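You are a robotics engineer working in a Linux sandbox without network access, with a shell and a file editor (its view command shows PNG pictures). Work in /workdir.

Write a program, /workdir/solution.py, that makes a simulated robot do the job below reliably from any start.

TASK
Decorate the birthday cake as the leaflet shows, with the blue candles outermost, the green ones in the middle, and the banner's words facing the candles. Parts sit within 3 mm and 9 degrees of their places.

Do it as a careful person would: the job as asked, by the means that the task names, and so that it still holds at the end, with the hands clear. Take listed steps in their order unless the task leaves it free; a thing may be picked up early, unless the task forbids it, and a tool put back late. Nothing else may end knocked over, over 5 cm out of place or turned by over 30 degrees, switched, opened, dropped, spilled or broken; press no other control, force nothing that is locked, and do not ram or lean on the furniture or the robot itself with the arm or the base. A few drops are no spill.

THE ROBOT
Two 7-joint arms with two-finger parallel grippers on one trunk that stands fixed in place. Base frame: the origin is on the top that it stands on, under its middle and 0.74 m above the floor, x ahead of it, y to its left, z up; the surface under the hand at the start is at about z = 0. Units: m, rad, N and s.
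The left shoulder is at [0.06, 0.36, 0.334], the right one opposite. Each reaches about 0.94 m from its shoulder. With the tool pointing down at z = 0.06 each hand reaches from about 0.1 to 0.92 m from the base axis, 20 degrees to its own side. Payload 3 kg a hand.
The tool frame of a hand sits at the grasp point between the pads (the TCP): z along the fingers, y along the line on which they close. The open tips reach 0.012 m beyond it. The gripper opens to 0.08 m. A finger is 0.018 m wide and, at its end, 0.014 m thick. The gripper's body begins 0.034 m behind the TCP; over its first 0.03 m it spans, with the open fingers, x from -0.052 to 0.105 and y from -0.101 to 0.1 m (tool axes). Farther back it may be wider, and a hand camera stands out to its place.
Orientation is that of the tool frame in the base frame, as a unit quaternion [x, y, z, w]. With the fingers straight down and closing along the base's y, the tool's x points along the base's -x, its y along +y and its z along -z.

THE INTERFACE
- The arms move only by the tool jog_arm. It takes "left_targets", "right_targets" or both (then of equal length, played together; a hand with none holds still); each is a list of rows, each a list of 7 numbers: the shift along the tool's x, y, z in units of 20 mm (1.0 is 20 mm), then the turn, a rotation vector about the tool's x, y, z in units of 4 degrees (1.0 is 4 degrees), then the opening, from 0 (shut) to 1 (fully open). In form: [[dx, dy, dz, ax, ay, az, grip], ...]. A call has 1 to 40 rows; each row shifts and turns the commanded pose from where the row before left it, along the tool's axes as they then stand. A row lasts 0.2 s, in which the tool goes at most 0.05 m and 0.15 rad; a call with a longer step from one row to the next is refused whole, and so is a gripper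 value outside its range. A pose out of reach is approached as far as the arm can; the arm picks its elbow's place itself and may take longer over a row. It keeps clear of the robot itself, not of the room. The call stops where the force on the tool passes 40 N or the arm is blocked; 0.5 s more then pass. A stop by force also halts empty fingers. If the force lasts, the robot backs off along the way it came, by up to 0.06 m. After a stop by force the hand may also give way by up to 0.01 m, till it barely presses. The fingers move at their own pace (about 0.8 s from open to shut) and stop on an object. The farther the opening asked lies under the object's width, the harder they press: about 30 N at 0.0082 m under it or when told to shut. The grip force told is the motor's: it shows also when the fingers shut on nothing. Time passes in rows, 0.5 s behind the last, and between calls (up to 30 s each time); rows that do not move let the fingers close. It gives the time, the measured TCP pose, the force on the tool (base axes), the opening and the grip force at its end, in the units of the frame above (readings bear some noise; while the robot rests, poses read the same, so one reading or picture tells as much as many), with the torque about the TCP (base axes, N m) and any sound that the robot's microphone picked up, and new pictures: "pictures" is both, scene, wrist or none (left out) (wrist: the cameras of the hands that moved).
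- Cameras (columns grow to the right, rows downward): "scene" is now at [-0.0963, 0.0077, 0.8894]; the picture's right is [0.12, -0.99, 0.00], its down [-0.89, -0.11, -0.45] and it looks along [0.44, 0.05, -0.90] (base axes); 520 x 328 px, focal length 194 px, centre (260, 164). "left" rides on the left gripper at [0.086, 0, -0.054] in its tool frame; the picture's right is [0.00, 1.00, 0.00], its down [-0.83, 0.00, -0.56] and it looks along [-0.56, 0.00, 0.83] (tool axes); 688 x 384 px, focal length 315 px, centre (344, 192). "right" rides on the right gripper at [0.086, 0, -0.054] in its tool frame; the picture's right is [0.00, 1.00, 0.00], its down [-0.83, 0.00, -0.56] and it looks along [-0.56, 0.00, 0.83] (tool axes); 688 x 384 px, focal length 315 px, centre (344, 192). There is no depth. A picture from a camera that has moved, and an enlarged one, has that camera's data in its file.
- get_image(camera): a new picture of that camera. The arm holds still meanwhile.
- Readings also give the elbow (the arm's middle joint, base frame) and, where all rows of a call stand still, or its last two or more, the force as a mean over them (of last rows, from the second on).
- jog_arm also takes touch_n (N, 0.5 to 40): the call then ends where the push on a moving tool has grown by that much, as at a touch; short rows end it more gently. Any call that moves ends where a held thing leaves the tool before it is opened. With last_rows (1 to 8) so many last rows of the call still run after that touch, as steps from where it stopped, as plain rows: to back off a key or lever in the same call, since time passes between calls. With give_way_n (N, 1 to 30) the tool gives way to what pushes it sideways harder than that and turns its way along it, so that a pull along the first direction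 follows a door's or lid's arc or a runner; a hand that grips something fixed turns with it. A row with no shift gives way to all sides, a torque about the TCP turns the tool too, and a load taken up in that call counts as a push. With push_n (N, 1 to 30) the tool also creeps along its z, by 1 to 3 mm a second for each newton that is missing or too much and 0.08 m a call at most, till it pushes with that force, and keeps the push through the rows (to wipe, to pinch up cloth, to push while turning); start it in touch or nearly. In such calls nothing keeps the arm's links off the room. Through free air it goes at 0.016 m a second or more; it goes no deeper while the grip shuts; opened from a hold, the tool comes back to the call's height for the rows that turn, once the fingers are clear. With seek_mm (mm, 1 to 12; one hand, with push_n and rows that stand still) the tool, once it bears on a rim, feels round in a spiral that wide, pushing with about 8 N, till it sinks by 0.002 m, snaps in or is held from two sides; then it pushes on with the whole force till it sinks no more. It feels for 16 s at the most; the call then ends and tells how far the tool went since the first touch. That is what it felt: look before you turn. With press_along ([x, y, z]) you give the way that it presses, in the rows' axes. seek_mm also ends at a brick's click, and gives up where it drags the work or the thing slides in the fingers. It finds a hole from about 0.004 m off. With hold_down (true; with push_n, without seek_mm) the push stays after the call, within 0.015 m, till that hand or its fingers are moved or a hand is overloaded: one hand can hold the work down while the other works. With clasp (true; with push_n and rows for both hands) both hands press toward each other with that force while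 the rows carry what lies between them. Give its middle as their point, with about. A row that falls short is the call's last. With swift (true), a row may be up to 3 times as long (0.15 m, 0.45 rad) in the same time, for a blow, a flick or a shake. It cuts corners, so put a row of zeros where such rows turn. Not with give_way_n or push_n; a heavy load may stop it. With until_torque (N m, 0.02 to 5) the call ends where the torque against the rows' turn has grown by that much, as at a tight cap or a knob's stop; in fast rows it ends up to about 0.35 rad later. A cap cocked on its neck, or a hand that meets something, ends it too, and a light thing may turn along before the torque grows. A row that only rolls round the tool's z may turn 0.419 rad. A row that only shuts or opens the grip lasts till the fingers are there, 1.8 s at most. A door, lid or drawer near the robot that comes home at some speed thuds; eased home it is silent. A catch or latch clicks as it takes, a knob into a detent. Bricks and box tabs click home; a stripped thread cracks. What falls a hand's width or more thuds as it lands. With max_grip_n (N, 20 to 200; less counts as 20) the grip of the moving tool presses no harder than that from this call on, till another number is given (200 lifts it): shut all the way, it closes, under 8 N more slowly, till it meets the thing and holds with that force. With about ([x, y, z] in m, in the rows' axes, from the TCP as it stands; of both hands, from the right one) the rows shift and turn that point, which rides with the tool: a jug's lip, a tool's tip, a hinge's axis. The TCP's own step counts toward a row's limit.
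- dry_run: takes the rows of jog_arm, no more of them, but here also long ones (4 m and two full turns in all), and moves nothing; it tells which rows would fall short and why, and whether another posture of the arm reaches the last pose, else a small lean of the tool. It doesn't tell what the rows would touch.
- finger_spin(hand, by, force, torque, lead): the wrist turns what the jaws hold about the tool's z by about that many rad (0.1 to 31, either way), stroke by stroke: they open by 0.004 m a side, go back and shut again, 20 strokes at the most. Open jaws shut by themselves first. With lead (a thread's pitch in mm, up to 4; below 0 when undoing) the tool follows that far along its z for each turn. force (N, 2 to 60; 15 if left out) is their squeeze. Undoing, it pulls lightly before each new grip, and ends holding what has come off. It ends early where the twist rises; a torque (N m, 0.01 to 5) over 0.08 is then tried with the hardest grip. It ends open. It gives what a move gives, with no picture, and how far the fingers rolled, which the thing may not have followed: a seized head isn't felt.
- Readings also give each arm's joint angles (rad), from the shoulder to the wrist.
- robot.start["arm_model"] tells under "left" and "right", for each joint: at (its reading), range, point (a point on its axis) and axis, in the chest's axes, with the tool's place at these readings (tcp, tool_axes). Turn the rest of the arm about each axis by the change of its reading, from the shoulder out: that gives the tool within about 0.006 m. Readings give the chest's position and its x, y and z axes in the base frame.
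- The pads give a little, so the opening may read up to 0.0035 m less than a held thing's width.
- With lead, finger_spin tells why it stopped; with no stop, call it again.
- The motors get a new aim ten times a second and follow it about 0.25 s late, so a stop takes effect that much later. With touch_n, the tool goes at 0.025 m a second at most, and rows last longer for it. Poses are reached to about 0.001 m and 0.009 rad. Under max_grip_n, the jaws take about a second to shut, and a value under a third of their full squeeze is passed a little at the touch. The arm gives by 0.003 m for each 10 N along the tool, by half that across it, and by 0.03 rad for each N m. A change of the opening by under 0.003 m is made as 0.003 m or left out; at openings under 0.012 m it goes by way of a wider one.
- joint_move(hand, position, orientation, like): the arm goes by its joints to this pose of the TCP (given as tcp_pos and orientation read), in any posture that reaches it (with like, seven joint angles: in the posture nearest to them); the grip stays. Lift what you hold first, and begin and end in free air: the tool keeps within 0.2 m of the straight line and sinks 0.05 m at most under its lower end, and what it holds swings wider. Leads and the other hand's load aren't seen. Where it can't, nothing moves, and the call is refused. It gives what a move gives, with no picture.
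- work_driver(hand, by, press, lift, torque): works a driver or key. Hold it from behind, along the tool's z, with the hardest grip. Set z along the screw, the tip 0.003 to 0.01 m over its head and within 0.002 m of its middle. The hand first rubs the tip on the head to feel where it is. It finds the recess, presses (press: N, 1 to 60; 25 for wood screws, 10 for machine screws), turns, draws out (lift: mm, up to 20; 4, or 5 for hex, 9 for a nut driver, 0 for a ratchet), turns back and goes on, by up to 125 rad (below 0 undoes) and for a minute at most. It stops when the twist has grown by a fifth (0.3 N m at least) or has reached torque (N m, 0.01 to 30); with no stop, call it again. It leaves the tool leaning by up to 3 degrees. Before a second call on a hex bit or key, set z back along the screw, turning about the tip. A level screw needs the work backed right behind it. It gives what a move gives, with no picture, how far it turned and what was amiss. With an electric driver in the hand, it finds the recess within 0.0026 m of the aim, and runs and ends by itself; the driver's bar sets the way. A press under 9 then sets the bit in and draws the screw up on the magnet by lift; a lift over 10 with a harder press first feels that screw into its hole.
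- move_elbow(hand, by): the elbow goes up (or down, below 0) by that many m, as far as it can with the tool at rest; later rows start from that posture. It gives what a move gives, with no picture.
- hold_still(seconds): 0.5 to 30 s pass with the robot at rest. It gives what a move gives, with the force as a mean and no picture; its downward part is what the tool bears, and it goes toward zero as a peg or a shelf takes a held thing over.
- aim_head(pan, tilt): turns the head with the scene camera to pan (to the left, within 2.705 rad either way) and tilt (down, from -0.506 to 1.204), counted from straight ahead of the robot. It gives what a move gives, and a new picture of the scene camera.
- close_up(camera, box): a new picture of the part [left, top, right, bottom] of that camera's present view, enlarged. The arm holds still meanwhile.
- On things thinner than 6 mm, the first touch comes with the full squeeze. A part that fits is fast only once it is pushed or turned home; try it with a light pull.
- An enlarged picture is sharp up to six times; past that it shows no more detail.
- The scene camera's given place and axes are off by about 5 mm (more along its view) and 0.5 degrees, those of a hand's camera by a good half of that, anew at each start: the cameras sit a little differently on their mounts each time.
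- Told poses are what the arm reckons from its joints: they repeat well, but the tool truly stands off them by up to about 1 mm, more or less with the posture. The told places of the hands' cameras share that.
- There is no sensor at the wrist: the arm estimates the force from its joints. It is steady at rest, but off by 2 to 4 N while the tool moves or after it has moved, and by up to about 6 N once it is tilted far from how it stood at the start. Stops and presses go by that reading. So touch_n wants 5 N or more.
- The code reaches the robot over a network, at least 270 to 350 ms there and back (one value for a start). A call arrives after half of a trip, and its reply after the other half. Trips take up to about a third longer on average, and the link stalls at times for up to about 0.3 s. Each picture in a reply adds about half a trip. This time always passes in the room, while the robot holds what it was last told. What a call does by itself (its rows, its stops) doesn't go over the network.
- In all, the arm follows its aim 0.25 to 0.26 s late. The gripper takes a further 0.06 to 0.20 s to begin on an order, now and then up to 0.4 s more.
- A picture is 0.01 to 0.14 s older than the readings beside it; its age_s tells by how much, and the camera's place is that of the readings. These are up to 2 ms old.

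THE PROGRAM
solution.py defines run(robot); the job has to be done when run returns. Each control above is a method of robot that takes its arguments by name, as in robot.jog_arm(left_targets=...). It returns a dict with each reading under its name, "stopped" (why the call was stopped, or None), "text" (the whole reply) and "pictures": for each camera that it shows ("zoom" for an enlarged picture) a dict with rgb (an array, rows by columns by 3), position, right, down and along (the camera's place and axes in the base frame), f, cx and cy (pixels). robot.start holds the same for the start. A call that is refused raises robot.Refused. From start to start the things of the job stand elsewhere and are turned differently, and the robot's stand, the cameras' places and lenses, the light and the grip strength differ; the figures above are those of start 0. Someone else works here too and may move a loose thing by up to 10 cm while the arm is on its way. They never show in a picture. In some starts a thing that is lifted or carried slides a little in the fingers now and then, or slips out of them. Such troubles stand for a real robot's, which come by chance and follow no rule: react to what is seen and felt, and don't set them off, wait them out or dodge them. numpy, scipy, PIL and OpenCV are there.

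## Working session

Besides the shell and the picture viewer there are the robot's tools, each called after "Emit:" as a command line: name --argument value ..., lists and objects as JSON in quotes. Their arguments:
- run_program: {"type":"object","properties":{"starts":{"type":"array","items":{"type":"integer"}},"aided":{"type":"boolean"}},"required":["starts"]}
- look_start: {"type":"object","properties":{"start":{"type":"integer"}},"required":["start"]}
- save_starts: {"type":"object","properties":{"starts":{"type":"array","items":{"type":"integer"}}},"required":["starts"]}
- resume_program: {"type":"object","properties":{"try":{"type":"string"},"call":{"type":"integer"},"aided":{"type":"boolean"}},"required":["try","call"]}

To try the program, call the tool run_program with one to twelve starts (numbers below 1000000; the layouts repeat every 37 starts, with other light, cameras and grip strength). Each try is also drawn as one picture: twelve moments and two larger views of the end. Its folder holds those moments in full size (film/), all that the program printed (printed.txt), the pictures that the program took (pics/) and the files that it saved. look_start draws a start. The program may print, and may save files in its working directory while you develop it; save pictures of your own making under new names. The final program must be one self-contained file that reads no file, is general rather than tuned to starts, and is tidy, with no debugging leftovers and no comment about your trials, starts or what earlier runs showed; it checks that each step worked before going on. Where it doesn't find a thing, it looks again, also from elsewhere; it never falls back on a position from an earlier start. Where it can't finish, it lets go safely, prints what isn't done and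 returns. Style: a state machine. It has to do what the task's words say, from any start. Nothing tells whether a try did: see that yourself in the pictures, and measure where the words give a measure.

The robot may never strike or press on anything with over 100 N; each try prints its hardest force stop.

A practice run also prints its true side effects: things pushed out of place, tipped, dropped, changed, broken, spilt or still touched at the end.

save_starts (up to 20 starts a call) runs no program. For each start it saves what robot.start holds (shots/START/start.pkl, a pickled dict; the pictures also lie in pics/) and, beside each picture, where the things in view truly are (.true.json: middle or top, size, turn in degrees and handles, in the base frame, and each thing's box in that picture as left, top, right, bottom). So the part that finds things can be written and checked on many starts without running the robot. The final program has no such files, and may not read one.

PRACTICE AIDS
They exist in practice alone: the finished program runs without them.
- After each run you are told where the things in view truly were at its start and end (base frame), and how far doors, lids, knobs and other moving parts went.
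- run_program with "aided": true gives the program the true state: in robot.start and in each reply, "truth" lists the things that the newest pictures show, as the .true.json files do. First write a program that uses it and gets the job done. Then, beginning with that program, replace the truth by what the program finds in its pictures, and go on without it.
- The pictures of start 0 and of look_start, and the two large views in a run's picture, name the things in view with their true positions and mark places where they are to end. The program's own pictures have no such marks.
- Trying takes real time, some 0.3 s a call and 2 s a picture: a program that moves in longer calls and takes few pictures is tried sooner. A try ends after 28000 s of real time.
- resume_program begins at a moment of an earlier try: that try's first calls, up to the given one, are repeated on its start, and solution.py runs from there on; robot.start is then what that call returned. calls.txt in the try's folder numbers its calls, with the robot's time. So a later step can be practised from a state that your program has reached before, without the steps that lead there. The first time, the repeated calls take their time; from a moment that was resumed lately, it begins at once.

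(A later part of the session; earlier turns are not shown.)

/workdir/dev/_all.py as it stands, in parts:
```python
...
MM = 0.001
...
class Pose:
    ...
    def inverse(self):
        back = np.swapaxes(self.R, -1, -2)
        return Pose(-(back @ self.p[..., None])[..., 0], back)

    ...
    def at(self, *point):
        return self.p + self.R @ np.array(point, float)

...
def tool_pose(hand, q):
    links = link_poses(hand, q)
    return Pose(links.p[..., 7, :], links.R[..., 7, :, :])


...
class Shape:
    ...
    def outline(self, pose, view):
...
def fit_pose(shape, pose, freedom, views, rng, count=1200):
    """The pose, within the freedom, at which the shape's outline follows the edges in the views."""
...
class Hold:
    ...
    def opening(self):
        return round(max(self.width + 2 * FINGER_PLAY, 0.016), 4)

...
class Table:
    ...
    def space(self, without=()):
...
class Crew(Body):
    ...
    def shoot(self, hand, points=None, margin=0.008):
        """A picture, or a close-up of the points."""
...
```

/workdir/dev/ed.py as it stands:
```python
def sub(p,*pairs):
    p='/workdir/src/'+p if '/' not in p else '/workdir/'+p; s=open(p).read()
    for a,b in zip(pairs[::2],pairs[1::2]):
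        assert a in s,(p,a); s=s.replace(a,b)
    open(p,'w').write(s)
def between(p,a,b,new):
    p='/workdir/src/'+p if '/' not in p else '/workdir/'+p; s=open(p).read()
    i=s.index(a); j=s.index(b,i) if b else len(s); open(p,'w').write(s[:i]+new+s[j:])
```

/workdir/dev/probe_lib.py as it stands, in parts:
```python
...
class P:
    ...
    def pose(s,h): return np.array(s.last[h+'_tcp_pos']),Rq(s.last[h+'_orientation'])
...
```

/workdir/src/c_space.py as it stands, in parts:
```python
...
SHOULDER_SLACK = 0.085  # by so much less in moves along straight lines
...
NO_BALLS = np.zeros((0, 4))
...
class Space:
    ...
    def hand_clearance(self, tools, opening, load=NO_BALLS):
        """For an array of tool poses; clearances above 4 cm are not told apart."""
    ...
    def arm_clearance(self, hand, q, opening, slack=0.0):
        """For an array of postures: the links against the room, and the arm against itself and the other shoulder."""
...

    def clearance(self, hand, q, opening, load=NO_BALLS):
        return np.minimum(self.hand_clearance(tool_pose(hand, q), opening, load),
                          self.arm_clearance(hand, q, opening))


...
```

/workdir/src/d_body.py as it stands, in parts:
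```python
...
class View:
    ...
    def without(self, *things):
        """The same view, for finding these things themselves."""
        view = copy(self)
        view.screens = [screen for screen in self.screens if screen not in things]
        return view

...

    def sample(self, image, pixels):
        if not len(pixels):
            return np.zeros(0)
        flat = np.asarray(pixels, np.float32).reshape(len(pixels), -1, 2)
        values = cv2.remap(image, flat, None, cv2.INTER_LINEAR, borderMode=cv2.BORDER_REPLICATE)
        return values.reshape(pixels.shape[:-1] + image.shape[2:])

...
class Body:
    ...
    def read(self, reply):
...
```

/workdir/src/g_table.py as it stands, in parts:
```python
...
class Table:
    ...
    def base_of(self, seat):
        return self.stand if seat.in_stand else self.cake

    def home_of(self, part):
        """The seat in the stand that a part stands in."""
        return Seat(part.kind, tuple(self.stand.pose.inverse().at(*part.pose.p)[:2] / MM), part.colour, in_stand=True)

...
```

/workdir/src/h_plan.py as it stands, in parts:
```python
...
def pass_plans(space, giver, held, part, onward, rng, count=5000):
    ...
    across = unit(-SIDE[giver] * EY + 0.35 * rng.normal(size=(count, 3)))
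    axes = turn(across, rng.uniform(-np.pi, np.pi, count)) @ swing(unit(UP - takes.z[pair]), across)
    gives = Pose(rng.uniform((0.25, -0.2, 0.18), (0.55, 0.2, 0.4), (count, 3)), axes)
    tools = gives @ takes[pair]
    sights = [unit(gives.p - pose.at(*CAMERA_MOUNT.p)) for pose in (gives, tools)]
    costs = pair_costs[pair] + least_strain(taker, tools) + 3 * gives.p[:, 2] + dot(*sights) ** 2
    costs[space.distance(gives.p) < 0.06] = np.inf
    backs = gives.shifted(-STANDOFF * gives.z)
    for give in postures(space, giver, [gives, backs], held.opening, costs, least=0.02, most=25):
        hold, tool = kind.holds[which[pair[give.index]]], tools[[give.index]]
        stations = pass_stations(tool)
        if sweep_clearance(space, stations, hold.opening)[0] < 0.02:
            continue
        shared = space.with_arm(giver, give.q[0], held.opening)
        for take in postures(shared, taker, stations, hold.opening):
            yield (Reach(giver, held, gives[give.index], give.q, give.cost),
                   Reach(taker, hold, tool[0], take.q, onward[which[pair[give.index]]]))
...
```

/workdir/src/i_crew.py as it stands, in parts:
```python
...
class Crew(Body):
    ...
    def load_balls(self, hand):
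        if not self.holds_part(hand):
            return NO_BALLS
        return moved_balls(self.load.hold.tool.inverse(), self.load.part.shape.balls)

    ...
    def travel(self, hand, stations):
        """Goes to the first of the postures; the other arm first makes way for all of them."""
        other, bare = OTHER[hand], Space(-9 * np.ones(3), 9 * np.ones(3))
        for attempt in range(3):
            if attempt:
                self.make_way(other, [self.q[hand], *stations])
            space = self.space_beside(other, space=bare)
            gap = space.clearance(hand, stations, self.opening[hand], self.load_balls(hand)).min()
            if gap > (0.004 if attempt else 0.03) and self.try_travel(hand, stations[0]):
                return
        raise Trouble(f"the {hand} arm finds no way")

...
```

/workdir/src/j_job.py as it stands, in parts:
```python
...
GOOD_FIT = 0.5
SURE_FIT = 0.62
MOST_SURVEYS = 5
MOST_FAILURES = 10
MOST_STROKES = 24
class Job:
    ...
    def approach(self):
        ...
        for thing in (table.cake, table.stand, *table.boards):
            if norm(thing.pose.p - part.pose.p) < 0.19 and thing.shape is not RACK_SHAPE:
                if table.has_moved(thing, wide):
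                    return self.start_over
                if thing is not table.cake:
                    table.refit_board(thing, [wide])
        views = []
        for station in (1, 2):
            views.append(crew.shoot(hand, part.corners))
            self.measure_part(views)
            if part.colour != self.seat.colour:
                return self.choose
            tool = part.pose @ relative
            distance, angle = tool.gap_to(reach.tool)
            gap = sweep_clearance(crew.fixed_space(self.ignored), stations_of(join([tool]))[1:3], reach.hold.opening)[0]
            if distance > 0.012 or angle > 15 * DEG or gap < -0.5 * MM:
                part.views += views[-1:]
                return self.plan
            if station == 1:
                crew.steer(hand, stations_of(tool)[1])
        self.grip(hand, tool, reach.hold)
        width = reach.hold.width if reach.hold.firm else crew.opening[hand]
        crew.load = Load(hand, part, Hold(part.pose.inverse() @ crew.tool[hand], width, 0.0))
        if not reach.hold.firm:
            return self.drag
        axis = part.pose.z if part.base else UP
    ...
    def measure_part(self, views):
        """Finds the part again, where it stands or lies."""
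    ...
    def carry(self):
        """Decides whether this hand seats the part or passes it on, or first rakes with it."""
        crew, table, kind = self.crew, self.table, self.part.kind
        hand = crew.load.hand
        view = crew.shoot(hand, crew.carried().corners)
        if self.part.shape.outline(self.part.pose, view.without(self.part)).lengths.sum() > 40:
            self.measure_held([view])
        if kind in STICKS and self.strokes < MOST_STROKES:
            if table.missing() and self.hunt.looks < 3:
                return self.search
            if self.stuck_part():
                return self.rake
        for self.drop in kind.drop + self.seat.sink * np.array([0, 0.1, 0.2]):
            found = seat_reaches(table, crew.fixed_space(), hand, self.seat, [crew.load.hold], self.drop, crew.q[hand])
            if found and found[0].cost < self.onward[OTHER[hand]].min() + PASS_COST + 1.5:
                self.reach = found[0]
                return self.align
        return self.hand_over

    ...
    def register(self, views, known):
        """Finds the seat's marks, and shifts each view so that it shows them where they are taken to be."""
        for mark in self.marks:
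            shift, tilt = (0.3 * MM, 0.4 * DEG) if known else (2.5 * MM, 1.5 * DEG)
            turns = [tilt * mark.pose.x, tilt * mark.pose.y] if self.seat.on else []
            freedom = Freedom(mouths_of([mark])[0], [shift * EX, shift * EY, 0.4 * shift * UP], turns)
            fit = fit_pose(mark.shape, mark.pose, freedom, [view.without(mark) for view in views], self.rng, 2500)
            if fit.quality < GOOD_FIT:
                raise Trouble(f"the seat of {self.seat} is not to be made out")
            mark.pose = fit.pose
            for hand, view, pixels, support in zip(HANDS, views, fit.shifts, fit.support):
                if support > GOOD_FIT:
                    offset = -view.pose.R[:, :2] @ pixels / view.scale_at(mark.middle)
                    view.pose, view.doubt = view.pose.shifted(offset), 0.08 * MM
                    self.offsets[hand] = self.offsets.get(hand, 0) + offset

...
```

```bash
cd /workdir; python - <<'E'
exec(open('dev/ed.py').read())
sub('j_job.py','''            views.append(crew.shoot(hand, part.corners))
            self.measure_part(views)
''','''            view = crew.shoot(hand, part.corners)
            if view.outline_length(part) > LEAST_OUTLINE:
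                views.append(view)
                self.measure_part(views)
''','''        if self.part.shape.outline(self.part.pose, view.without(self.part)).lengths.sum() > 40:
''','''        if view.outline_length(self.part) > LEAST_OUTLINE:
''','''SURE_FIT = 0.62
''','''SURE_FIT = 0.62
LEAST_OUTLINE = 40  # millimetres of a part's outline that a view has to show for a measurement
''','''            fit = fit_pose(mark.shape, mark.pose, freedom, [view.without(mark) for view in views], self.rng, 2500)
''','''            clear = [view.without(mark, self.table.base_of(self.seat)) for view in views]
            fit = fit_pose(mark.shape, mark.pose, freedom, clear, self.rng, 2500)
            if known and sum(fit.seen) < 12:
                continue
''','''                part.views += views[-1:]
''','''                part.views += views[-1:]
''')
sub('d_body.py','''    def sample(self, image, pixels):''','''    def outline_length(self, thing):
        """How many millimetres of a thing's outline are in sight."""
        return thing.shape.outline(thing.pose, self.without(thing)).lengths.sum()

    def sample(self, image, pixels):''')
sub('g_table.py','''tuple(self.stand.pose.inverse().at(*part.pose.p)[:2] / MM), part.colour, in_stand=True)''','''tuple(self.stand.pose.inverse().at(*part.pose.p)[:2] / MM), part.colour, in_stand=True)''')
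sub('h_plan.py','least=0.02, most=25','least=0.02, most=40')
E
grep -h "post" -A0 shots/0/pics/*.true.json | head -3; dev/mk.sh 'dict(troubles=9)'; cat dev/tr.sh
```

```text
#!/bin/bash
# tr.sh run [before] [which]: context before troubles
awk -v B=${2:-8} -v W="${3:-}" '{ if ($0 !~ /^      alt/) {buf[++n]=$0} } /!! TROUBLE/{k++; if (W=="" || index(","W",", ","k",")) {for(i=n-B;i<n;i++) if(i>last) print substr(buf[i],1,'${4:-190}'); print "-----"}; last=n}' /workdir/runs/$1/log.txt
```

Emit:
run_program --starts '[0,1,2,3,4,5,6,8,9,11,13,18]' --aided true

```text
start 0: the program ran to its end; ended at 872 s after 409 calls; force stops 0; side effects: ck holder5 is still touched; picture: runs/017_start0/film.png
truly, at the start (base frame, m): birthday cake middle [0.351, 0.041, 0.047], turned -91.0 degrees; birthday banner middle [0.334, -0.259, 0.038], turned -97.0 degrees; cake leaflet middle [0.631, 0.039, 0.133], turned -85.0 degrees; candle stand middle [0.308, -0.256, 0.026], turned -97.0 degrees
truly, at the end (base frame, m): birthday cake middle [0.351, 0.041, 0.047], turned -91.0 degrees; sugar rose middle [0.337, 0.041, 0.086], turned -177.0 degrees; sugar rose middle [0.36, 0.075, 0.086], turned 163.0 degrees; sugar rose middle [0.359, 0.007, 0.086], turned -28.0 degrees; candle holder middle [0.49, 0.35, 0.013], turned 65.0 degrees; candle holder middle [0.501, -0.07, 0.232], turned 91.0 degrees; striped banner post middle [0.401, 0.1, 0.122], turned -121.0 degrees; striped banner post middle [0.399, -0.02, 0.122], turned -92.0 degrees; birthday banner middle [0.4, 0.04, 0.167], turned -91.0 degrees; gold star middle [0.401, 0.1, 0.205], turned -92.0 degrees; gold star middle [0.399, -0.02, 0.205], turned -93.0 degrees; cake leaflet middle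 [0.631, 0.039, 0.133], turned -85.0 degrees; candle stand middle [0.308, -0.256, 0.026], turned -97.0 degrees
done 8 t=872 real=2248 cpu=294 ['36:the left hand did not get hold of the rose', '208:the right camera gets no view of the seat', '211:the right camera gets no view of the seat', '214:the right camera gets no view of the seat', '360:the right arm finds no way', '363:the right arm finds no way', '366:the right arm finds no way', '376:the right arm finds no way', '408:the right arm finds no way']

start 1: the program ran to its end; ended at 343 s after 145 calls; force stops 0; side effects: none; picture: runs/017_start1/film.png
truly, at the start (base frame, m): birthday cake middle [0.323, -0.055, 0.047], turned 92.0 degrees; sugar rose middle [0.541, 0.245, 0.02], turned 155.0 degrees; sugar rose middle [0.221, 0.282, 0.02], turned -101.0 degrees; sugar rose middle [0.169, 0.238, 0.02], turned 17.0 degrees; candle holder middle [0.514, 0.323, 0.013], turned 10.0 degrees; striped banner post middle [0.398, -0.226, 0.081], turned -87.0 degrees; striped banner post middle [0.406, -0.377, 0.081], turned -87.0 degrees; birthday banner middle [0.36, -0.305, 0.038], turned -87.0 degrees; gold star middle [0.403, -0.274, 0.048], turned -87.0 degrees; gold star middle [0.406, -0.33, 0.048], turned -87.0 degrees; cake leaflet middle [0.578, -0.045, 0.133], turned -88.0 degrees; rose stand middle [0.342, 0.203, 0.015], turned -96.0 degrees; candle stand middle [0.334, -0.306, 0.026], turned -87.0 degrees
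truly, at the end (base frame, m): birthday cake middle [0.323, -0.055, 0.047], turned 92.0 degrees; sugar rose middle [0.316, -0.09, 0.086], turned -92.0 degrees; sugar rose middle [0.221, 0.282, 0.02], turned -101.0 degrees; sugar rose middle [0.336, -0.055, 0.086], turned 112.0 degrees; candle holder middle [0.143, 0.074, 0.008], turned -71.0 degrees; candle holder middle [0.129, 0.025, 0.012], turned 175.0 degrees; candle holder middle [0.254, 0.435, 0.008], turned -178.0 degrees; candle holder middle [0.121, 0.177, 0.013], turned 75.0 degrees; candle holder middle [0.176, 0.366, 0.013], turned -125.0 degrees; blue candle middle [0.314, -0.307, 0.043], turned -87.0 degrees; yellow candle middle [0.266, -0.25, 0.043], turned -87.0 degrees; green candle middle [0.273, -0.369, 0.043], turned -87.0 degrees; green candle middle [0.311, -0.247, 0.043], turned -87.0 degrees; yellow candle middle [0.318, -0.367, 0.043], turned -87.0 degrees; blue candle middle [0.269, -0.31, 0.043], turned -87.0 degrees; striped banner post middle [0.398, -0.226, 0.081], turned -87.0 degrees
done 2 t=343 real=915 cpu=151 ['113:the right arm finds no way', '115:the right arm finds no way', '117:the right arm finds no way', '126:the right arm finds no way', '128:the right arm finds no way', '130:the right arm finds no way', '132:the right arm finds no way', '141:the right arm finds no way', '143:the right arm finds no way']

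start 2: the program ran to its end; ended at 1340 s after 623 calls; force stops 0; side effects: none; picture: runs/017_start2/film.png
truly, at the start (base frame, m): birthday cake middle [0.291, -0.04, 0.047], turned 176.0 degrees; sugar rose middle [0.625, 0.252, 0.02], turned 115.0 degrees; sugar rose middle [0.581, 0.367, 0.021], turned -29.0 degrees; sugar rose middle [0.187, 0.27, 0.02], turned 31.0 degrees; candle holder middle [0.5, 0.154, 0.008], turned 53.0 degrees; striped banner post middle [0.461, -0.276, 0.081], turned -112.0 degrees; striped banner post middle [0.405, -0.416, 0.081], turned -112.0 degrees; birthday banner middle [0.394, -0.331, 0.038], turned -112.0 degrees; gold star middle [0.445, -0.322, 0.048], turned -112.0 degrees; gold star middle [0.424, -0.374, 0.048], turned -112.0 degrees; cake leaflet middle [0.62, -0.048, 0.133], turned -87.0 degrees; candle stand middle [0.37, -0.321, 0.026], turned -112.0 degrees; rose stand middle [0.357, 0.255, 0.015], turned -90.0 degrees
truly, at the end (base frame, m): birthday cake middle [0.291, -0.04, 0.047], turned 176.0 degrees; sugar rose middle [0.257, -0.046, 0.086], turned 73.0 degrees; sugar rose middle [0.325, -0.05, 0.086], turned -121.0 degrees; sugar rose middle [0.292, -0.026, 0.086], turned 91.0 degrees; candle holder middle [0.244, 0.014, 0.084], turned -7.0 degrees; candle holder middle [0.278, 0.03, 0.084], turned 47.0 degrees; candle holder middle [0.313, 0.028, 0.084], turned 4.0 degrees; candle holder middle [0.36, -0.026, 0.084], turned -85.0 degrees; candle holder middle [0.227, 0.258, 0.008], turned 120.0 degrees; candle holder middle [0.345, 0.007, 0.084], turned -45.0 degrees; blue candle middle [0.351, -0.314, 0.043], turned -112.0 degrees; yellow candle middle [0.332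, -0.241, 0.043], turned -112.0 degrees; green candle middle [0.287, -0.352, 0.043], turned -112.0 degrees; green candle middle [0.374, -0.258, 0.043], turned -112.0 degrees; yellow candle middle [0.329, -0.369, 0.043], turned -112.0 degrees; blue candle middle [0.31, -0.297, 0.043], turned -112.0 degrees
done 13 t=1340 real=3044 cpu=452 ['387:the left arm refused a move: it found no way there; nothing moved', '410:the right arm finds no way', '428:the right arm finds no way', '540:the right arm finds no way', '600:the right arm finds no way', '602:the right arm finds no way', '604:the right arm finds no way', '613:the right arm finds no way', '615:the right arm finds no way']

start 3: the program ran to its end; ended at 548 s after 215 calls; force stops 0; side effects: none; picture: runs/017_start3/film.png
truly, at the start (base frame, m): birthday cake middle [0.302, 0.108, 0.047], turned 95.0 degrees; sugar rose middle [0.229, 0.314, 0.02], turned -104.0 degrees; candle holder middle [0.59, 0.365, 0.008], turned 14.0 degrees; candle holder middle [0.62, 0.275, 0.012], turned -23.0 degrees; striped banner post middle [0.425, -0.155, 0.081], turned -76.0 degrees; striped banner post middle [0.46, -0.302, 0.081], turned -76.0 degrees; birthday banner middle [0.402, -0.239, 0.038], turned -76.0 degrees; gold star middle [0.438, -0.202, 0.048], turned -76.0 degrees; gold star middle [0.451, -0.256, 0.048], turned -76.0 degrees; candle stand middle [0.377, -0.246, 0.026], turned -76.0 degrees; cake leaflet middle [0.629, 0.016, 0.133], turned -90.0 degrees
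truly, at the end (base frame, m): birthday cake middle [0.302, 0.108, 0.047], turned 95.0 degrees; sugar rose middle [0.297, 0.074, 0.086], turned 30.0 degrees; sugar rose middle [0.316, 0.109, 0.086], turned -27.0 degrees; sugar rose middle [0.229, 0.314, 0.02], turned -104.0 degrees; striped banner post middle [0.46, -0.302, 0.081], turned -76.0 degrees; birthday banner middle [0.402, -0.239, 0.038], turned -76.0 degrees; candle stand middle [0.377, -0.246, 0.026], turned -76.0 degrees; cake leaflet middle [0.629, 0.016, 0.133], turned -90.0 degrees; rose stand middle [0.358, 0.352, 0.015], turned -91.0 degrees
done 2 t=548 real=1490 cpu=220 ['41:the left hand did not get hold of the rose', '87:the right arm finds no way', '89:the right arm finds no way', '133:the right arm finds no way', '163:something has been moved', '180:the seat of the red rose at (-34, 8) mm is not to be made out', '184:something has been moved', '213:the right arm finds no way', '215:the right arm finds no way']

start 4: the program ran to its end; ended at 511 s after 255 calls; force stops 0; side effects: none; picture: runs/017_start4/film.png
truly, at the start (base frame, m): birthday cake middle [0.261, -0.261, 0.047], turned 0.0 degrees; sugar rose middle [0.489, -0.146, 0.021], turned 14.0 degrees; sugar rose middle [0.406, -0.099, 0.02], turned -21.0 degrees; sugar rose middle [0.501, -0.237, 0.021], turned 34.0 degrees; candle holder middle [0.333, -0.08, 0.012], turned -7.0 degrees; candle holder middle [0.399, -0.365, 0.008], turned -136.0 degrees; candle holder middle [0.514, 0.117, 0.013], turned 97.0 degrees; striped banner post middle [0.356, -0.473, 0.081], turned -96.0 degrees; striped banner post middle [0.339, -0.623, 0.081], turned -96.0 degrees; birthday banner middle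 [0.306, -0.544, 0.038], turned -96.0 degrees; gold star middle [0.353, -0.521, 0.048], turned -96.0 degrees; gold star middle [0.347, -0.577, 0.048], turned -96.0 degrees; cake leaflet middle [0.625, -0.265, 0.133], turned -88.0 degrees; candle stand middle [0.28, -0.541, 0.026], turned -96.0 degrees; rose stand middle [0.357, 0.055, 0.015], turned -90.0 degrees
truly, at the end (base frame, m): birthday cake middle [0.261, -0.261, 0.047], turned 0.0 degrees; sugar rose middle [0.227, -0.252, 0.086], turned 169.0 degrees; sugar rose middle [0.261, -0.274, 0.086], turned -86.0 degrees; sugar rose middle [0.295, -0.252, 0.086], turned 44.0 degrees; candle holder middle [0.333, -0.08, 0.012], turned -7.0 degrees; candle holder middle [0.214, -0.047, 0.013], turned 64.0 degrees; candle holder middle [0.399, -0.365, 0.008], turned -136.0 degrees; candle holder middle [0.312, 0.217, 0.012], turned 170.0 degrees; candle holder middle [0.514, 0.117, 0.013], turned 97.0 degrees; candle holder middle [0.09, 0.021, 0.013], turned 109.0 degrees; blue candle middle [0.26, -0.539, 0.043], turned -96.0 degrees; yellow candle middle [0.222, -0.475, 0.043], turned -96.0 degrees; green candle middle [0.209, -0.594, 0.043], turned -96.0 degrees; green candle middle [0.267, -0.479, 0.043], turned -96.0 degrees; yellow candle middle [0.254, -0.599, 0.043], turned -96.0 degrees; blue candle middle [0.215, -0.534, 0.043], turned -96.0 degrees
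done 5 t=511 real=1465 cpu=201 ['239:no hand gets at the banner', '239:no hand gets at the banner', '239:no hand gets at the banner', '247:no hand gets at the banner', '247:no hand gets at the banner', '247:no hand gets at the banner', '247:no hand gets at the banner', '254:no hand gets at the banner', '254:no hand gets at the banner']

start 5: the program ran to its end; ended at 472 s after 241 calls; force stops 0; side effects: none; picture: runs/017_start5/film.png
truly, at the start (base frame, m): birthday cake middle [0.306, -0.25, 0.047], turned 97.0 degrees; sugar rose middle [0.143, -0.036, 0.021], turned -73.0 degrees; sugar rose middle [0.563, 0.098, 0.021], turned 91.0 degrees; sugar rose middle [0.54, -0.084, 0.02], turned -28.0 degrees; candle holder middle [0.52, 0.188, 0.013], turned 46.0 degrees; striped banner post middle [0.329, -0.457, 0.081], turned -97.0 degrees; striped banner post middle [0.312, -0.607, 0.081], turned -97.0 degrees; birthday banner middle [0.278, -0.528, 0.038], turned -97.0 degrees; cake leaflet middle [0.593, -0.31, 0.133], turned -82.0 degrees; rose stand middle [0.357, 0.055, 0.015], turned -90.0 degrees; candle stand middle [0.253, -0.525, 0.026], turned -97.0 degrees
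truly, at the end (base frame, m): birthday cake middle [0.306, -0.25, 0.047], turned 97.0 degrees; sugar rose middle [0.294, -0.218, 0.086], turned -133.0 degrees; sugar rose middle [0.302, -0.285, 0.086], turned -158.0 degrees; sugar rose middle [0.32, -0.248, 0.086], turned -50.0 degrees; candle holder middle [0.367, -0.062, 0.013], turned 175.0 degrees; candle holder middle [0.52, 0.188, 0.013], turned 46.0 degrees; candle holder middle [0.316, -0.074, 0.008], turned -86.0 degrees; candle holder middle [0.199, -0.051, 0.013], turned 146.0 degrees; candle holder middle [0.466, 0.164, 0.008], turned 8.0 degrees; candle holder middle [0.35, 0.177, 0.013], turned -126.0 degrees; blue candle middle [0.233, -0.523, 0.043], turned -97.0 degrees; yellow candle middle [0.195, -0.458, 0.043], turned -97.0 degrees; green candle middle [0.181, -0.577, 0.043], turned -97.0 degrees; green candle middle [0.24, -0.463, 0.043], turned -97.0 degrees; yellow candle middle [0.226, -0.583, 0.043], turned -97.0 degrees; blue candle middle [0.188, -0.518, 0.043], turned -97.0 degrees
done 5 t=472 real=1276 cpu=154 ['75:the rose is no longer there', '227:no hand gets at the banner', '227:no hand gets at the banner', '227:no hand gets at the banner', '234:no hand gets at the banner', '234:no hand gets at the banner', '234:no hand gets at the banner', '234:no hand gets at the banner', '241:no hand gets at the banner']

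start 6: the program ran to its end; ended at 1349 s after 658 calls; force stops 0; side effects: gb tree a broken; gb tree b broken; picture: runs/017_start6/film.png
truly, at the start (base frame, m): birthday cake middle [0.365, -0.339, 0.047], turned -88.0 degrees; sugar rose middle [0.182, -0.02, 0.02], turned 148.0 degrees; sugar rose middle [0.488, -0.05, 0.02], turned 6.0 degrees; sugar rose middle [0.506, -0.127, 0.021], turned -154.0 degrees; candle holder middle [0.516, -0.164, 0.008], turned -169.0 degrees; candle holder middle [0.638, -0.072, 0.013], turned 85.0 degrees; blue candle middle [0.205, -0.589, 0.043], turned -97.0 degrees; yellow candle middle [0.168, -0.524, 0.043], turned -97.0 degrees; green candle middle [0.152, -0.643, 0.043], turned -97.0 degrees; green candle middle [0.212, -0.53, 0.043], turned -97.0 degrees; yellow candle middle [0.197, -0.649, 0.043], turned -97.0 degrees; blue candle middle [0.16, -0.583, 0.043], turned -97.0 degrees; striped banner post middle [0.302, -0.525, 0.081], turned -97.0 degrees; striped banner post middle [0.282, -0.675, 0.081], turned -97.0 degrees; birthday banner middle [0.25, -0.595, 0.038], turned -97.0 degrees; gold star middle [0.297, -0.573, 0.048], turned -97.0 degrees
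truly, at the end (base frame, m): birthday cake middle [0.365, -0.339, 0.047], turned -88.0 degrees; sugar rose middle [0.374, -0.373, 0.086], turned -113.0 degrees; sugar rose middle [0.351, -0.34, 0.086], turned -142.0 degrees; sugar rose middle [0.371, -0.305, 0.086], turned 51.0 degrees; candle holder middle [0.114, -0.158, 0.008], turned 115.0 degrees; candle holder middle [0.295, -0.324, 0.084], turned -82.0 degrees; candle holder middle [0.312, -0.292, 0.084], turned 150.0 degrees; candle holder middle [0.297, -0.36, 0.084], turned -159.0 degrees; candle holder middle [0.317, -0.392, 0.084], turned -115.0 degrees; candle holder middle [0.343, -0.272, 0.084], turned 26.0 degrees; striped banner post middle [0.411, -0.277, 0.122], turned -58.0 degrees; striped banner post middle [0.416, -0.397, 0.122], turned -13.0 degrees; birthday banner middle [0.414, -0.336, 0.167], turned -86.0 degrees; gold star middle [0.411, -0.276, 0.205], turned -88.0 degrees; gold star middle [0.419, -0.396, 0.205], turned -86.0 degrees; candy cane middle [0.427, 0.21, 0.044], turned -90.0 degrees
done 13 t=1349 real=3194 cpu=415 ['125:something has been moved', '435:the left hand did not get hold of the candle holder', '491:the left arm finds no way', '529:the seat of the white candle holder at (18.4, -68.6) mm is not to be made out', '618:the candle holder does not go in', '644:the left arm finds no way', '646:the left arm finds no way', '648:the left arm finds no way', '657:the left arm finds no way']

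start 8: the program ran to its end; ended at 832 s after 424 calls; force stops 0; side effects: none; picture: runs/017_start8/film.png
truly, at the start (base frame, m): birthday cake middle [0.336, -0.157, 0.047], turned -84.0 degrees; sugar rose middle [0.481, 0.105, 0.02], turned 153.0 degrees; sugar rose middle [0.464, 0.319, 0.02], turned 85.0 degrees; sugar rose middle [0.513, 0.196, 0.021], turned -65.0 degrees; blue candle middle [0.327, -0.418, 0.043], turned -96.0 degrees; green candle middle [0.334, -0.358, 0.043], turned -96.0 degrees; yellow candle middle [0.321, -0.477, 0.043], turned -96.0 degrees; striped banner post middle [0.423, -0.351, 0.081], turned -96.0 degrees; striped banner post middle [0.406, -0.501, 0.081], turned -96.0 degrees; birthday banner middle [0.373, -0.423, 0.038], turned -96.0 degrees; gold star middle [0.42, -0.4, 0.048], turned -96.0 degrees; gold star middle [0.414, -0.455, 0.048], turned -96.0 degrees; cake leaflet middle [0.619, -0.151, 0.133], turned -84.0 degrees; candle stand middle [0.347, -0.42, 0.026], turned -96.0 degrees; rose stand middle [0.357, 0.155, 0.015], turned -90.0 degrees
truly, at the end (base frame, m): birthday cake middle [0.336, -0.157, 0.047], turned -84.0 degrees; sugar rose middle [0.348, -0.189, 0.086], turned -56.0 degrees; sugar rose middle [0.34, -0.122, 0.086], turned 126.0 degrees; sugar rose middle [0.322, -0.158, 0.086], turned -48.0 degrees; candle holder middle [0.36, 0.267, 0.008], turned 113.0 degrees; candle holder middle [0.325, 0.341, 0.008], turned -171.0 degrees; blue candle middle [0.327, -0.418, 0.043], turned -96.0 degrees; yellow candle middle [0.289, -0.353, 0.043], turned -96.0 degrees; green candle middle [0.276, -0.472, 0.043], turned -96.0 degrees; green candle middle [0.334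, -0.358, 0.043], turned -96.0 degrees; yellow candle middle [0.321, -0.477, 0.043], turned -96.0 degrees; blue candle middle [0.283, -0.413, 0.043], turned -96.0 degrees; striped banner post middle [0.389, -0.211, 0.122], turned -38.0 degrees; birthday banner middle [0.381, -0.151, 0.167], turned -84.0 degrees; gold star middle [0.387, -0.211, 0.205], turned -82.0 degrees; rose stand middle [0.357, 0.155, 0.015], turned -90.0 degrees
done 8 t=831 real=2043 cpu=248 ['121:the left hand did not get hold of the rose', '130:the left hand did not get hold of the rose', '139:the left hand did not get hold of the rose', '169:the left hand did not get hold of the rose', '179:the left hand did not get hold of the rose', '189:the left hand did not get hold of the rose', '201:the rose is no longer there', '217:the right hand did not get hold of the rose', '423:the right hand did not get hold of the candle holder']

start 9: the program ran to its end; ended at 1112 s after 524 calls; force stops 0; side effects: none; picture: runs/017_start9/film.png
truly, at the start (base frame, m): birthday cake middle [0.353, 0.06, 0.047], turned -92.0 degrees; sugar rose middle [0.682, 0.38, 0.021], turned -48.0 degrees; sugar rose middle [0.567, 0.335, 0.021], turned 81.0 degrees; sugar rose middle [0.249, 0.419, 0.02], turned 161.0 degrees; birthday banner middle [0.364, -0.194, 0.038], turned -94.0 degrees; cake leaflet middle [0.636, 0.05, 0.133], turned -86.0 degrees; candle stand middle [0.338, -0.193, 0.026], turned -94.0 degrees; rose stand middle [0.357, 0.355, 0.015], turned -90.0 degrees
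truly, at the end (base frame, m): birthday cake middle [0.353, 0.06, 0.047], turned -92.0 degrees; sugar rose middle [0.36, 0.026, 0.086], turned 2.0 degrees; sugar rose middle [0.362, 0.094, 0.086], turned 168.0 degrees; sugar rose middle [0.339, 0.061, 0.086], turned 52.0 degrees; candle holder middle [0.16, 0.177, 0.013], turned 87.0 degrees; candle holder middle [0.259, 0.201, 0.013], turned 56.0 degrees; candle holder middle [0.237, 0.312, 0.008], turned -29.0 degrees; candle holder middle [0.285, 0.081, 0.084], turned 109.0 degrees; candle holder middle [0.337, 0.129, 0.084], turned -116.0 degrees; candle holder middle [0.305, 0.112, 0.084], turned 102.0 degrees; blue candle middle [0.318, -0.191, 0.043], turned -94.0 degrees; yellow candle middle [0.277, -0.128, 0.043], turned -94.0 degrees; green candle middle [0.269, -0.248, 0.043], turned -94.0 degrees; green candle middle [0.322, -0.131, 0.043], turned -94.0 degrees; yellow candle middle [0.314, -0.251, 0.043], turned -94.0 degrees; blue candle middle [0.273, -0.188, 0.043], turned -94.0 degrees
done 11 t=1112 real=2698 cpu=391 ['65:the rose does not go in', '332:the right arm finds no way', '334:the right arm finds no way', '369:the seat of the white candle holder at (-68.6, -18.4) mm is not to be made out', '449:the right arm finds no way', '509:the right arm finds no way', '511:the right arm finds no way', '513:the right arm finds no way', '523:the right arm finds no way']

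start 11: the program ran to its end; ended at 835 s after 364 calls; force stops 0; side effects: none; picture: runs/017_start11/film.png
truly, at the start (base frame, m): birthday cake middle [0.393, -0.058, 0.047], turned -90.0 degrees; sugar rose middle [0.683, 0.248, 0.021], turned -174.0 degrees; sugar rose middle [0.177, 0.229, 0.021], turned -149.0 degrees; sugar rose middle [0.412, 0.127, 0.011], turned -120.0 degrees; candle holder middle [0.367, 0.42, 0.008], turned 68.0 degrees; candle holder middle [0.168, 0.109, 0.013], turned -138.0 degrees; candle holder middle [0.187, 0.191, 0.013], turned -104.0 degrees; striped banner post middle [0.481, -0.241, 0.081], turned -86.0 degrees; striped banner post middle [0.49, -0.392, 0.081], turned -86.0 degrees; birthday banner middle [0.444, -0.32, 0.038], turned -86.0 degrees; gold star middle [0.486, -0.289, 0.048], turned -86.0 degrees; gold star middle [0.489, -0.345, 0.048], turned -86.0 degrees; cake leaflet middle [0.647, -0.034, 0.133], turned -91.0 degrees; candle stand middle [0.418, -0.322, 0.026], turned -86.0 degrees; rose stand middle [0.357, 0.255, 0.015], turned -90.0 degrees
truly, at the end (base frame, m): birthday cake middle [0.393, -0.058, 0.047], turned -90.0 degrees; sugar rose middle [0.635, 0.313, 0.021], turned 105.0 degrees; sugar rose middle [0.378, -0.058, 0.086], turned -168.0 degrees; sugar rose middle [0.401, -0.024, 0.086], turned 131.0 degrees; candle holder middle [0.408, 0.385, 0.013], turned 67.0 degrees; candle holder middle [0.367, 0.42, 0.008], turned 68.0 degrees; candle holder middle [0.168, 0.109, 0.013], turned -138.0 degrees; candle holder middle [0.187, 0.191, 0.013], turned -104.0 degrees; candle holder middle [0.249, 0.087, 0.013], turned 170.0 degrees; blue candle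 middle [0.398, -0.323, 0.043], turned -86.0 degrees; yellow candle middle [0.349, -0.266, 0.043], turned -86.0 degrees; green candle middle [0.356, -0.386, 0.043], turned -86.0 degrees; green candle middle [0.394, -0.263, 0.043], turned -86.0 degrees; yellow candle middle [0.401, -0.383, 0.043], turned -86.0 degrees; blue candle middle [0.353, -0.326, 0.043], turned -86.0 degrees; striped banner post middle [0.482, -0.243, 0.081], turned 104.0 degrees
done 2 t=834 real=2233 cpu=386 ['38:the right hand did not get hold of the rose', '152:no hand gets at the rose', '227:the left hand did not get hold of the rose', '235:no hand gets at the rose', '357:no hand gets at the rose', '357:no hand gets at the rose', '357:no hand gets at the rose', '364:no hand gets at the rose', '364:no hand gets at the rose']

start 13: the program ran to its end; ended at 598 s after 280 calls; force stops 0; side effects: none; picture: runs/017_start13/film.png
truly, at the start (base frame, m): birthday cake middle [0.365, -0.099, 0.047], turned -99.0 degrees; sugar rose middle [0.534, 0.09, 0.02], turned 137.0 degrees; sugar rose middle [0.593, 0.25, 0.021], turned -30.0 degrees; sugar rose middle [0.243, 0.247, 0.02], turned -40.0 degrees; candle holder middle [0.221, 0.307, 0.013], turned 3.0 degrees; striped banner post middle [0.377, -0.321, 0.081], turned -86.0 degrees; striped banner post middle [0.387, -0.472, 0.081], turned -86.0 degrees; birthday banner middle [0.34, -0.4, 0.038], turned -86.0 degrees; cake leaflet middle [0.645, -0.071, 0.133], turned -91.0 degrees; candle stand middle [0.314, -0.402, 0.026], turned -86.0 degrees; rose stand middle [0.357, 0.205, 0.015], turned -90.0 degrees
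truly, at the end (base frame, m): birthday cake middle [0.365, -0.099, 0.047], turned -99.0 degrees; sugar rose middle [0.368, -0.133, 0.086], turned 32.0 degrees; sugar rose middle [0.378, -0.066, 0.086], turned 111.0 degrees; sugar rose middle [0.352, -0.097, 0.086], turned 82.0 degrees; candle holder middle [0.353, 0.372, 0.013], turned 64.0 degrees; candle holder middle [0.221, 0.307, 0.013], turned 3.0 degrees; candle holder middle [0.309, 0.087, 0.008], turned 23.0 degrees; candle holder middle [0.455, 0.386, 0.013], turned -29.0 degrees; candle holder middle [0.21, 0.332, 0.008], turned -102.0 degrees; candle holder middle [0.401, 0.075, 0.012], turned -91.0 degrees; blue candle middle [0.294, -0.403, 0.043], turned -86.0 degrees; yellow candle middle [0.246, -0.346, 0.043], turned -86.0 degrees; green candle middle [0.253, -0.466, 0.043], turned -86.0 degrees; green candle middle [0.29, -0.343, 0.043], turned -86.0 degrees; yellow candle middle [0.298, -0.463, 0.043], turned -86.0 degrees; blue candle middle [0.249, -0.406, 0.043], turned -86.0 degrees
done 5 t=598 real=1506 cpu=193 ['126:the left hand did not get hold of the rose', '150:the rose is no longer there', '272:no hand gets at the banner', '272:no hand gets at the banner', '272:no hand gets at the banner', '279:no hand gets at the banner', '279:no hand gets at the banner', '279:no hand gets at the banner', '279:no hand gets at the banner']

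start 18: the program ran to its end; ended at 1776 s after 737 calls; force stops 0; side effects: none; picture: runs/017_start18/film.png
truly, at the start (base frame, m): birthday cake middle [0.364, -0.314, 0.047], turned -90.0 degrees; sugar rose middle [0.552, -0.084, 0.02], turned 56.0 degrees; sugar rose middle [0.549, 0.015, 0.021], turned -71.0 degrees; sugar rose middle [0.171, -0.071, 0.021], turned -12.0 degrees; candle holder middle [0.273, -0.193, 0.013], turned 158.0 degrees; green candle middle [0.267, -0.559, 0.043], turned -126.0 degrees; striped banner post middle [0.348, -0.596, 0.081], turned -126.0 degrees; striped banner post middle [0.26, -0.719, 0.081], turned -126.0 degrees; birthday banner middle [0.269, -0.634, 0.038], turned -126.0 degrees; gold star middle [0.321, -0.637, 0.048], turned -126.0 degrees; gold star middle [0.288, -0.683, 0.048], turned -126.0 degrees; candle stand middle [0.248, -0.619, 0.026], turned -126.0 degrees; rose stand middle [0.357, -0.045, 0.015], turned -90.0 degrees; cake leaflet middle [0.634, -0.437, 0.133], turned -86.0 degrees; candy cane middle [0.467, 0.211, 0.044], turned -90.0 degrees; candy cane middle [0.427, 0.211, 0.044], turned -90.0 degrees
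truly, at the end (base frame, m): birthday cake middle [0.364, -0.314, 0.047], turned -90.0 degrees; sugar rose middle [0.373, -0.348, 0.086], turned 138.0 degrees; sugar rose middle [0.35, -0.314, 0.086], turned -5.0 degrees; sugar rose middle [0.372, -0.28, 0.086], turned 158.0 degrees; candle holder middle [0.295, -0.296, 0.084], turned 103.0 degrees; candle holder middle [0.434, -0.597, 0.008], turned -127.0 degrees; candle holder middle [0.296, -0.332, 0.084], turned 68.0 degrees; candle holder middle [0.188, -0.234, 0.013], turned -13.0 degrees; candle holder middle [0.314, -0.264, 0.084], turned 124.0 degrees; candle holder middle [0.346, -0.245, 0.084], turned 136.0 degrees; blue candle middle [0.232, -0.607, 0.043], turned -126.0 degrees; green candle middle [0.16, -0.63, 0.043], turned -126.0 degrees; green candle middle [0.267, -0.559, 0.043], turned -126.0 degrees; yellow candle middle [0.197, -0.656, 0.043], turned -126.0 degrees; blue candle middle [0.195, -0.581, 0.043], turned -126.0 degrees; striped banner post middle [0.412, -0.254, 0.122], turned 100.0 degrees
done 12 t=1776 real=4256 cpu=707 ['50:the rose is no longer there', '59:the rose is no longer there', '630:the left arm finds no way', '685:something has been moved', '695:something has been moved', '705:something has been moved', '715:something has been moved', '725:something has been moved', '735:something has been moved']
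```

```bash
cd /workdir; dev/tr.sh 017_start1 7 1,2,4 170; dev/tr.sh 017_start0 5 2,5,6 170; dev/tr.sh 017_start9 4 2,5,6 170;  dev/tr.sh 017_start6 4 3,6 170
```

```text
== choose call=111 t=196 real=575 cpu=58 pics=52 seat=the red rose at (-34, 8) mm
== plan call=111 t=196 real=578 cpu=60 pics=52 seat=the red rose at (34, 8) mm
== approach call=111 t=196 real=592 cpu=68 pics=52 seat=the red rose at (34, 8) mm
  reach right w=70 lean=144 cost=3.8 at=[219.1 281.9  21. ] z=[-0.14, 0.26, -0.95]
    [112] move left [391.  525.4 498.9] dq=0.07 open=16.0 
    [113] move left [425.  556.1 502. ] dq=0.00 open=16.0 
the right arm finds no way
-----
== choose call=113 t=214 real=611 cpu=69 pics=52 seat=the red rose at (34, 8) mm
== plan call=113 t=214 real=614 cpu=71 pics=52 seat=the red rose at (34, 8) mm
== approach call=113 t=214 real=623 cpu=77 pics=52 seat=the red rose at (34, 8) mm
  reach right w=50 lean=146 cost=3.1 at=[211.6 270.1  18.1] z=[-0.16, 0.07, -0.99]
    [114] move left [394.8 545.2 551.1] dq=0.02 open=16.0 
    [115] move left [403.7 576.5 450.8] dq=0.02 open=16.0 
the right arm finds no way
-----
== choose call=124 t=252 real=698 cpu=93 pics=56 seat=the red rose at (34, 8) mm
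== plan call=124 t=252 real=702 cpu=96 pics=56 seat=the red rose at (34, 8) mm
== approach call=124 t=252 real=711 cpu=101 pics=56 seat=the red rose at (34, 8) mm
  reach right w=36 lean=150 cost=2.7 at=[214.1 287.9  16.2] z=[-0.22, 0.03, -0.98]
    [125] move left [406.3 516.3 496.9] dq=0.01 open=16.0 
    [126] move left [385.2 549.4 474.1] dq=0.01 open=16.0 
the right arm finds no way
-----
  fit#68 measure_held post q=0.79 sup=[0.79] seen=[212] strain=0.5 d=[-0.2  0.1  0.6] rot=0.0 at=[ 364.4 -339.6  161.6] tilt=1.1
== align call=206 t=436 real=1189 cpu=145 pics=90 seat=the yellow post at (60, 48) mm
  reach left w=6 lean=22 cost=0.2 at=[399.7 -19.2 186.3] z=[-0.38, 0.01, -0.93]
    [207] move left [399.7 -19.2 266.4] dq=0.07 open=5.5 
the right camera gets no view of the seat
-----
== align call=358 t=765 real=2021 cpu=266 pics=155 seat=the white candle holder at (-68.6, -18.4) mm
  reach right w=14 lean=22 cost=1.9 at=[335.7 111.1 107.4] z=[0.18, -0.33, -0.93]
    [359] move left [394.5 500.7 503.8] dq=0.00 open=16.0 
    [360] move left [410.5 546.3 510.6] dq=0.01 open=16.0 
the right arm finds no way
-----
== align call=361 t=771 real=2034 cpu=266 pics=156 seat=the white candle holder at (-68.6, -18.4) mm
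  reach right w=14 lean=22 cost=1.9 at=[335.7 111.1 107.4] z=[0.18, -0.33, -0.93]
    [362] move left [392.  519.1 465.6] dq=0.01 open=16.0 
    [363] move left [406.8 525.3 469.5] dq=0.01 open=16.0 
the right arm finds no way
-----
  reach right w=4 lean=90 cost=8.5 at=[121.4 122.1  18.3] z=[0.14, 0.38, -0.92]
    [331] move left [413.9 551.8 494.1] dq=0.01 open=16.0 
    [332] move left [403.4 547.8 462.1] dq=0.02 open=16.0 
the right arm finds no way
-----
  reach right w=70 lean=63 cost=4.1 at=[242.5 316.2  18.6] z=[-0.38, 0.09, -0.92]
    [448] move left [392.8 532.7 489.2] dq=0.02 open=16.0 
    [449] move left [398.2 540.6 513.1] dq=0.01 open=16.0 
the right arm finds no way
-----
  reach right w=24 lean=120 cost=2.9 at=[262.9 194.3  15.1] z=[0.06, -0.16, -0.98]
    [508] move left [419.4 538.1 512.2] dq=0.02 open=16.0 
    [509] move left [387.1 529.7 461.9] dq=0.02 open=16.0 
the right arm finds no way
-----
    [489] move right [ 225.4 -110.8  276.7] dq=0.05 open=24.3 
    [490] move right [ 416.  -548.1  516.6] dq=0.02 open=24.3 
    [491] move right [ 409.3 -532.4  534.9] dq=0.03 open=24.3 
the left arm finds no way
-----
  reach left w=50 lean=91 cost=2.4 at=[ 114.1 -147.6   16.7] z=[-0.36, 0.12, -0.92]
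    [643] move right [ 373.6 -571.9  476.6] dq=0.01 open=24.0 
    [644] move right [ 445.5 -545.8  460.4] dq=0.02 open=24.0 
the left arm finds no way
-----
```

```bash
cd /workdir; cat dev/st.py; python - <<'E'
exec(open('dev/ed.py').read())
sub('c_space.py','''    def clearance(self, hand, q, opening, load=NO_BALLS):
        return np.minimum(self.hand_clearance(tool_pose(hand, q), opening, load),
                          self.arm_clearance(hand, q, opening))''','''    def clearance(self, hand, q, opening, load=NO_BALLS, slack=0.0):
        return np.minimum(self.hand_clearance(tool_pose(hand, q), opening, load),
                          self.arm_clearance(hand, q, opening, slack))''')
sub('i_crew.py','''            gap = space.clearance(hand, stations, self.opening[hand], self.load_balls(hand)).min()''','''            gap = space.clearance(hand, stations, self.opening[hand], self.load_balls(hand), SHOULDER_SLACK).min()''')
E
ls runs/017_start13/states runs/017_start4/states; dev/tr.sh 017_start13 30 3 170
```

```text
exec(open('/workdir/dev/lib.py').read())
View.__getstate__=lambda s:s.__dict__
def load(path):
    u=type('U',(pickle.Unpickler,),dict(persistent_load=lambda s,k: None if k=='robot' else globals()[k.split()[-1]]))(open(path,'rb'))
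    return u.load()
runs/017_start13/states:
0024_choose.pkl
0027_choose.pkl
0069_choose.pkl
0115_choose.pkl
0126_choose.pkl
0144_choose.pkl
0159_choose.pkl
0209_choose.pkl
0241_choose.pkl
0272_choose.pkl
0279_choose.pkl

runs/017_start4/states:
0029_choose.pkl
0041_choose.pkl
0043_choose.pkl
0046_choose.pkl
0086_choose.pkl
0130_choose.pkl
0183_choose.pkl
0213_choose.pkl
0239_choose.pkl
0247_choose.pkl
0254_choose.pkl
    [250] jog right n=8 d=[-30.3  -0.8 -74. ] g=0.0 open=5.5 F=[0.9 0.8 0.6] 
== carry call=250 t=550 real=1391 cpu=177 pics=108 seat=the yellow post at (60, 48) mm
  fit#81 measure_held post q=0.75 sup=[0.75] seen=[229] strain=0.8 d=[-1.1  0.6 -0.2] rot=0.0 at=[ 382.8 -469.1  161. ] tilt=0.7
== align call=251 t=550 real=1394 cpu=177 pics=109 seat=the yellow post at (60, 48) mm
  reach right w=6 lean=22 cost=0.2 at=[ 403.9 -162.7  187.2] z=[-0.3, -0.22, -0.93]
    [252] move right [ 403.9 -162.7  267.2] dq=0.00 open=5.5 
    [254] move left [188.1  -8.8 287.9] dq=0.03 open=38.5 
  fit#82 register hole q=0.82 sup=[0.66, 0.95] seen=[19, 22] strain=1.0 d=[ 0.7 -0.9  0.2] rot=0.0 at=[ 403.3 -164.6   86.2] tilt=0.0
  fit#83 measure_held post q=0.87 sup=[0.8, 0.92] seen=[29, 33] strain=1.4 d=[ 3.4  2.7 -0.4] rot=2.4 at=[ 405.4 -161.2  204.7] tilt=2.6
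    [258] jog right n=3 d=[14.1  1.1 34.7] g=0.0 open=5.5 F=[ 2.7 -0.2  2.5] 
  fit#84 register hole q=0.73 sup=[0.61, 0.91] seen=[19, 14] strain=0.2 d=[ 0. -0.  0.] rot=0.0 at=[ 403.3 -164.6   86.2] tilt=0.0
  fit#85 measure_held post q=0.91 sup=[0.89, 0.94] seen=[68, 32] strain=1.3 d=[0.7 0.6 0.1] rot=0.0 at=[ 404.7 -164.1  166.9] tilt=0.5
    [261] jog right n=1 d=[-1.8  0.1  0.4] g=0.0 open=5.5 F=[1.5 0.8 0.6] 
  fit#86 register hole q=0.73 sup=[0.56, 0.95] seen=[19, 15] strain=0.4 d=[ 0. -0. -0.] rot=0.0 at=[ 403.4 -164.7   86.2] tilt=0.0
  fit#87 measure_held post q=0.90 sup=[0.88, 0.93] seen=[68, 31] strain=0.5 d=[-0.1 -0.  -0.1] rot=0.0 at=[ 403.6 -164.5  167.1] tilt=0.1
== insert call=263 t=564 real=1435 cpu=180 pics=117 seat=the yellow post at (60, 48) mm
    [264] jog right n=1 d=[ 0.8 -0.1  2.7] g=0.0 open=5.5 F=[ 0.  -0.7  2.2] 
    [265] jog right n=1 d=[0.6 0.8 0.2] g=0.0 open=5.5 F=[ 1.2 -0.4  1.7] 
    [266] jog right n=1 d=[-0.6  0.1 -0. ] g=0.0 open=5.5 F=[0.6 0.8 0.9] 
    [267] jog right n=6 d=[ 2.6 -0.8  5.1] g=0.0 open=5.5 F=[1.1 0.4 1.6] 
    [268] jog right n=14 d=[13.7 -0.2 30.3] g=0.0 open=5.5 F=[ 0.3 -0.8  2.8] 
    [269] jog right n=1 d=[0. 0. 0.] g=16.0 open=15.5 F=[ 0.3 -0.7  2.8] 
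    [270] jog right n=4 d=[  0.1  -0.  -50. ] g=16.0 open=15.5 F=[ 0.7 -1.1  0. ] 
== check call=270 t=578 real=1458 cpu=180 pics=117 seat=the yellow post at (60, 48) mm
  fit#88 check post q=0.74 sup=[0.73, 0.75] seen=[149, 133] strain=2.0 d=[0.9 1.1 1.2] rot=0.0 at=[ 404.3 -163.8  123.4] tilt=1.2
the yellow post at (60, 48) mm is in place
  truth [] mine [ 404.3 -163.8  123.4]
== choose call=272 t=578 real=1462 cpu=181 pics=119 seat=the yellow post at (60, 48) mm
== plan call=272 t=578 real=1462 cpu=181 pics=119 seat=the teal banner at (0, 48) mm
no hand gets at the banner
-----
```

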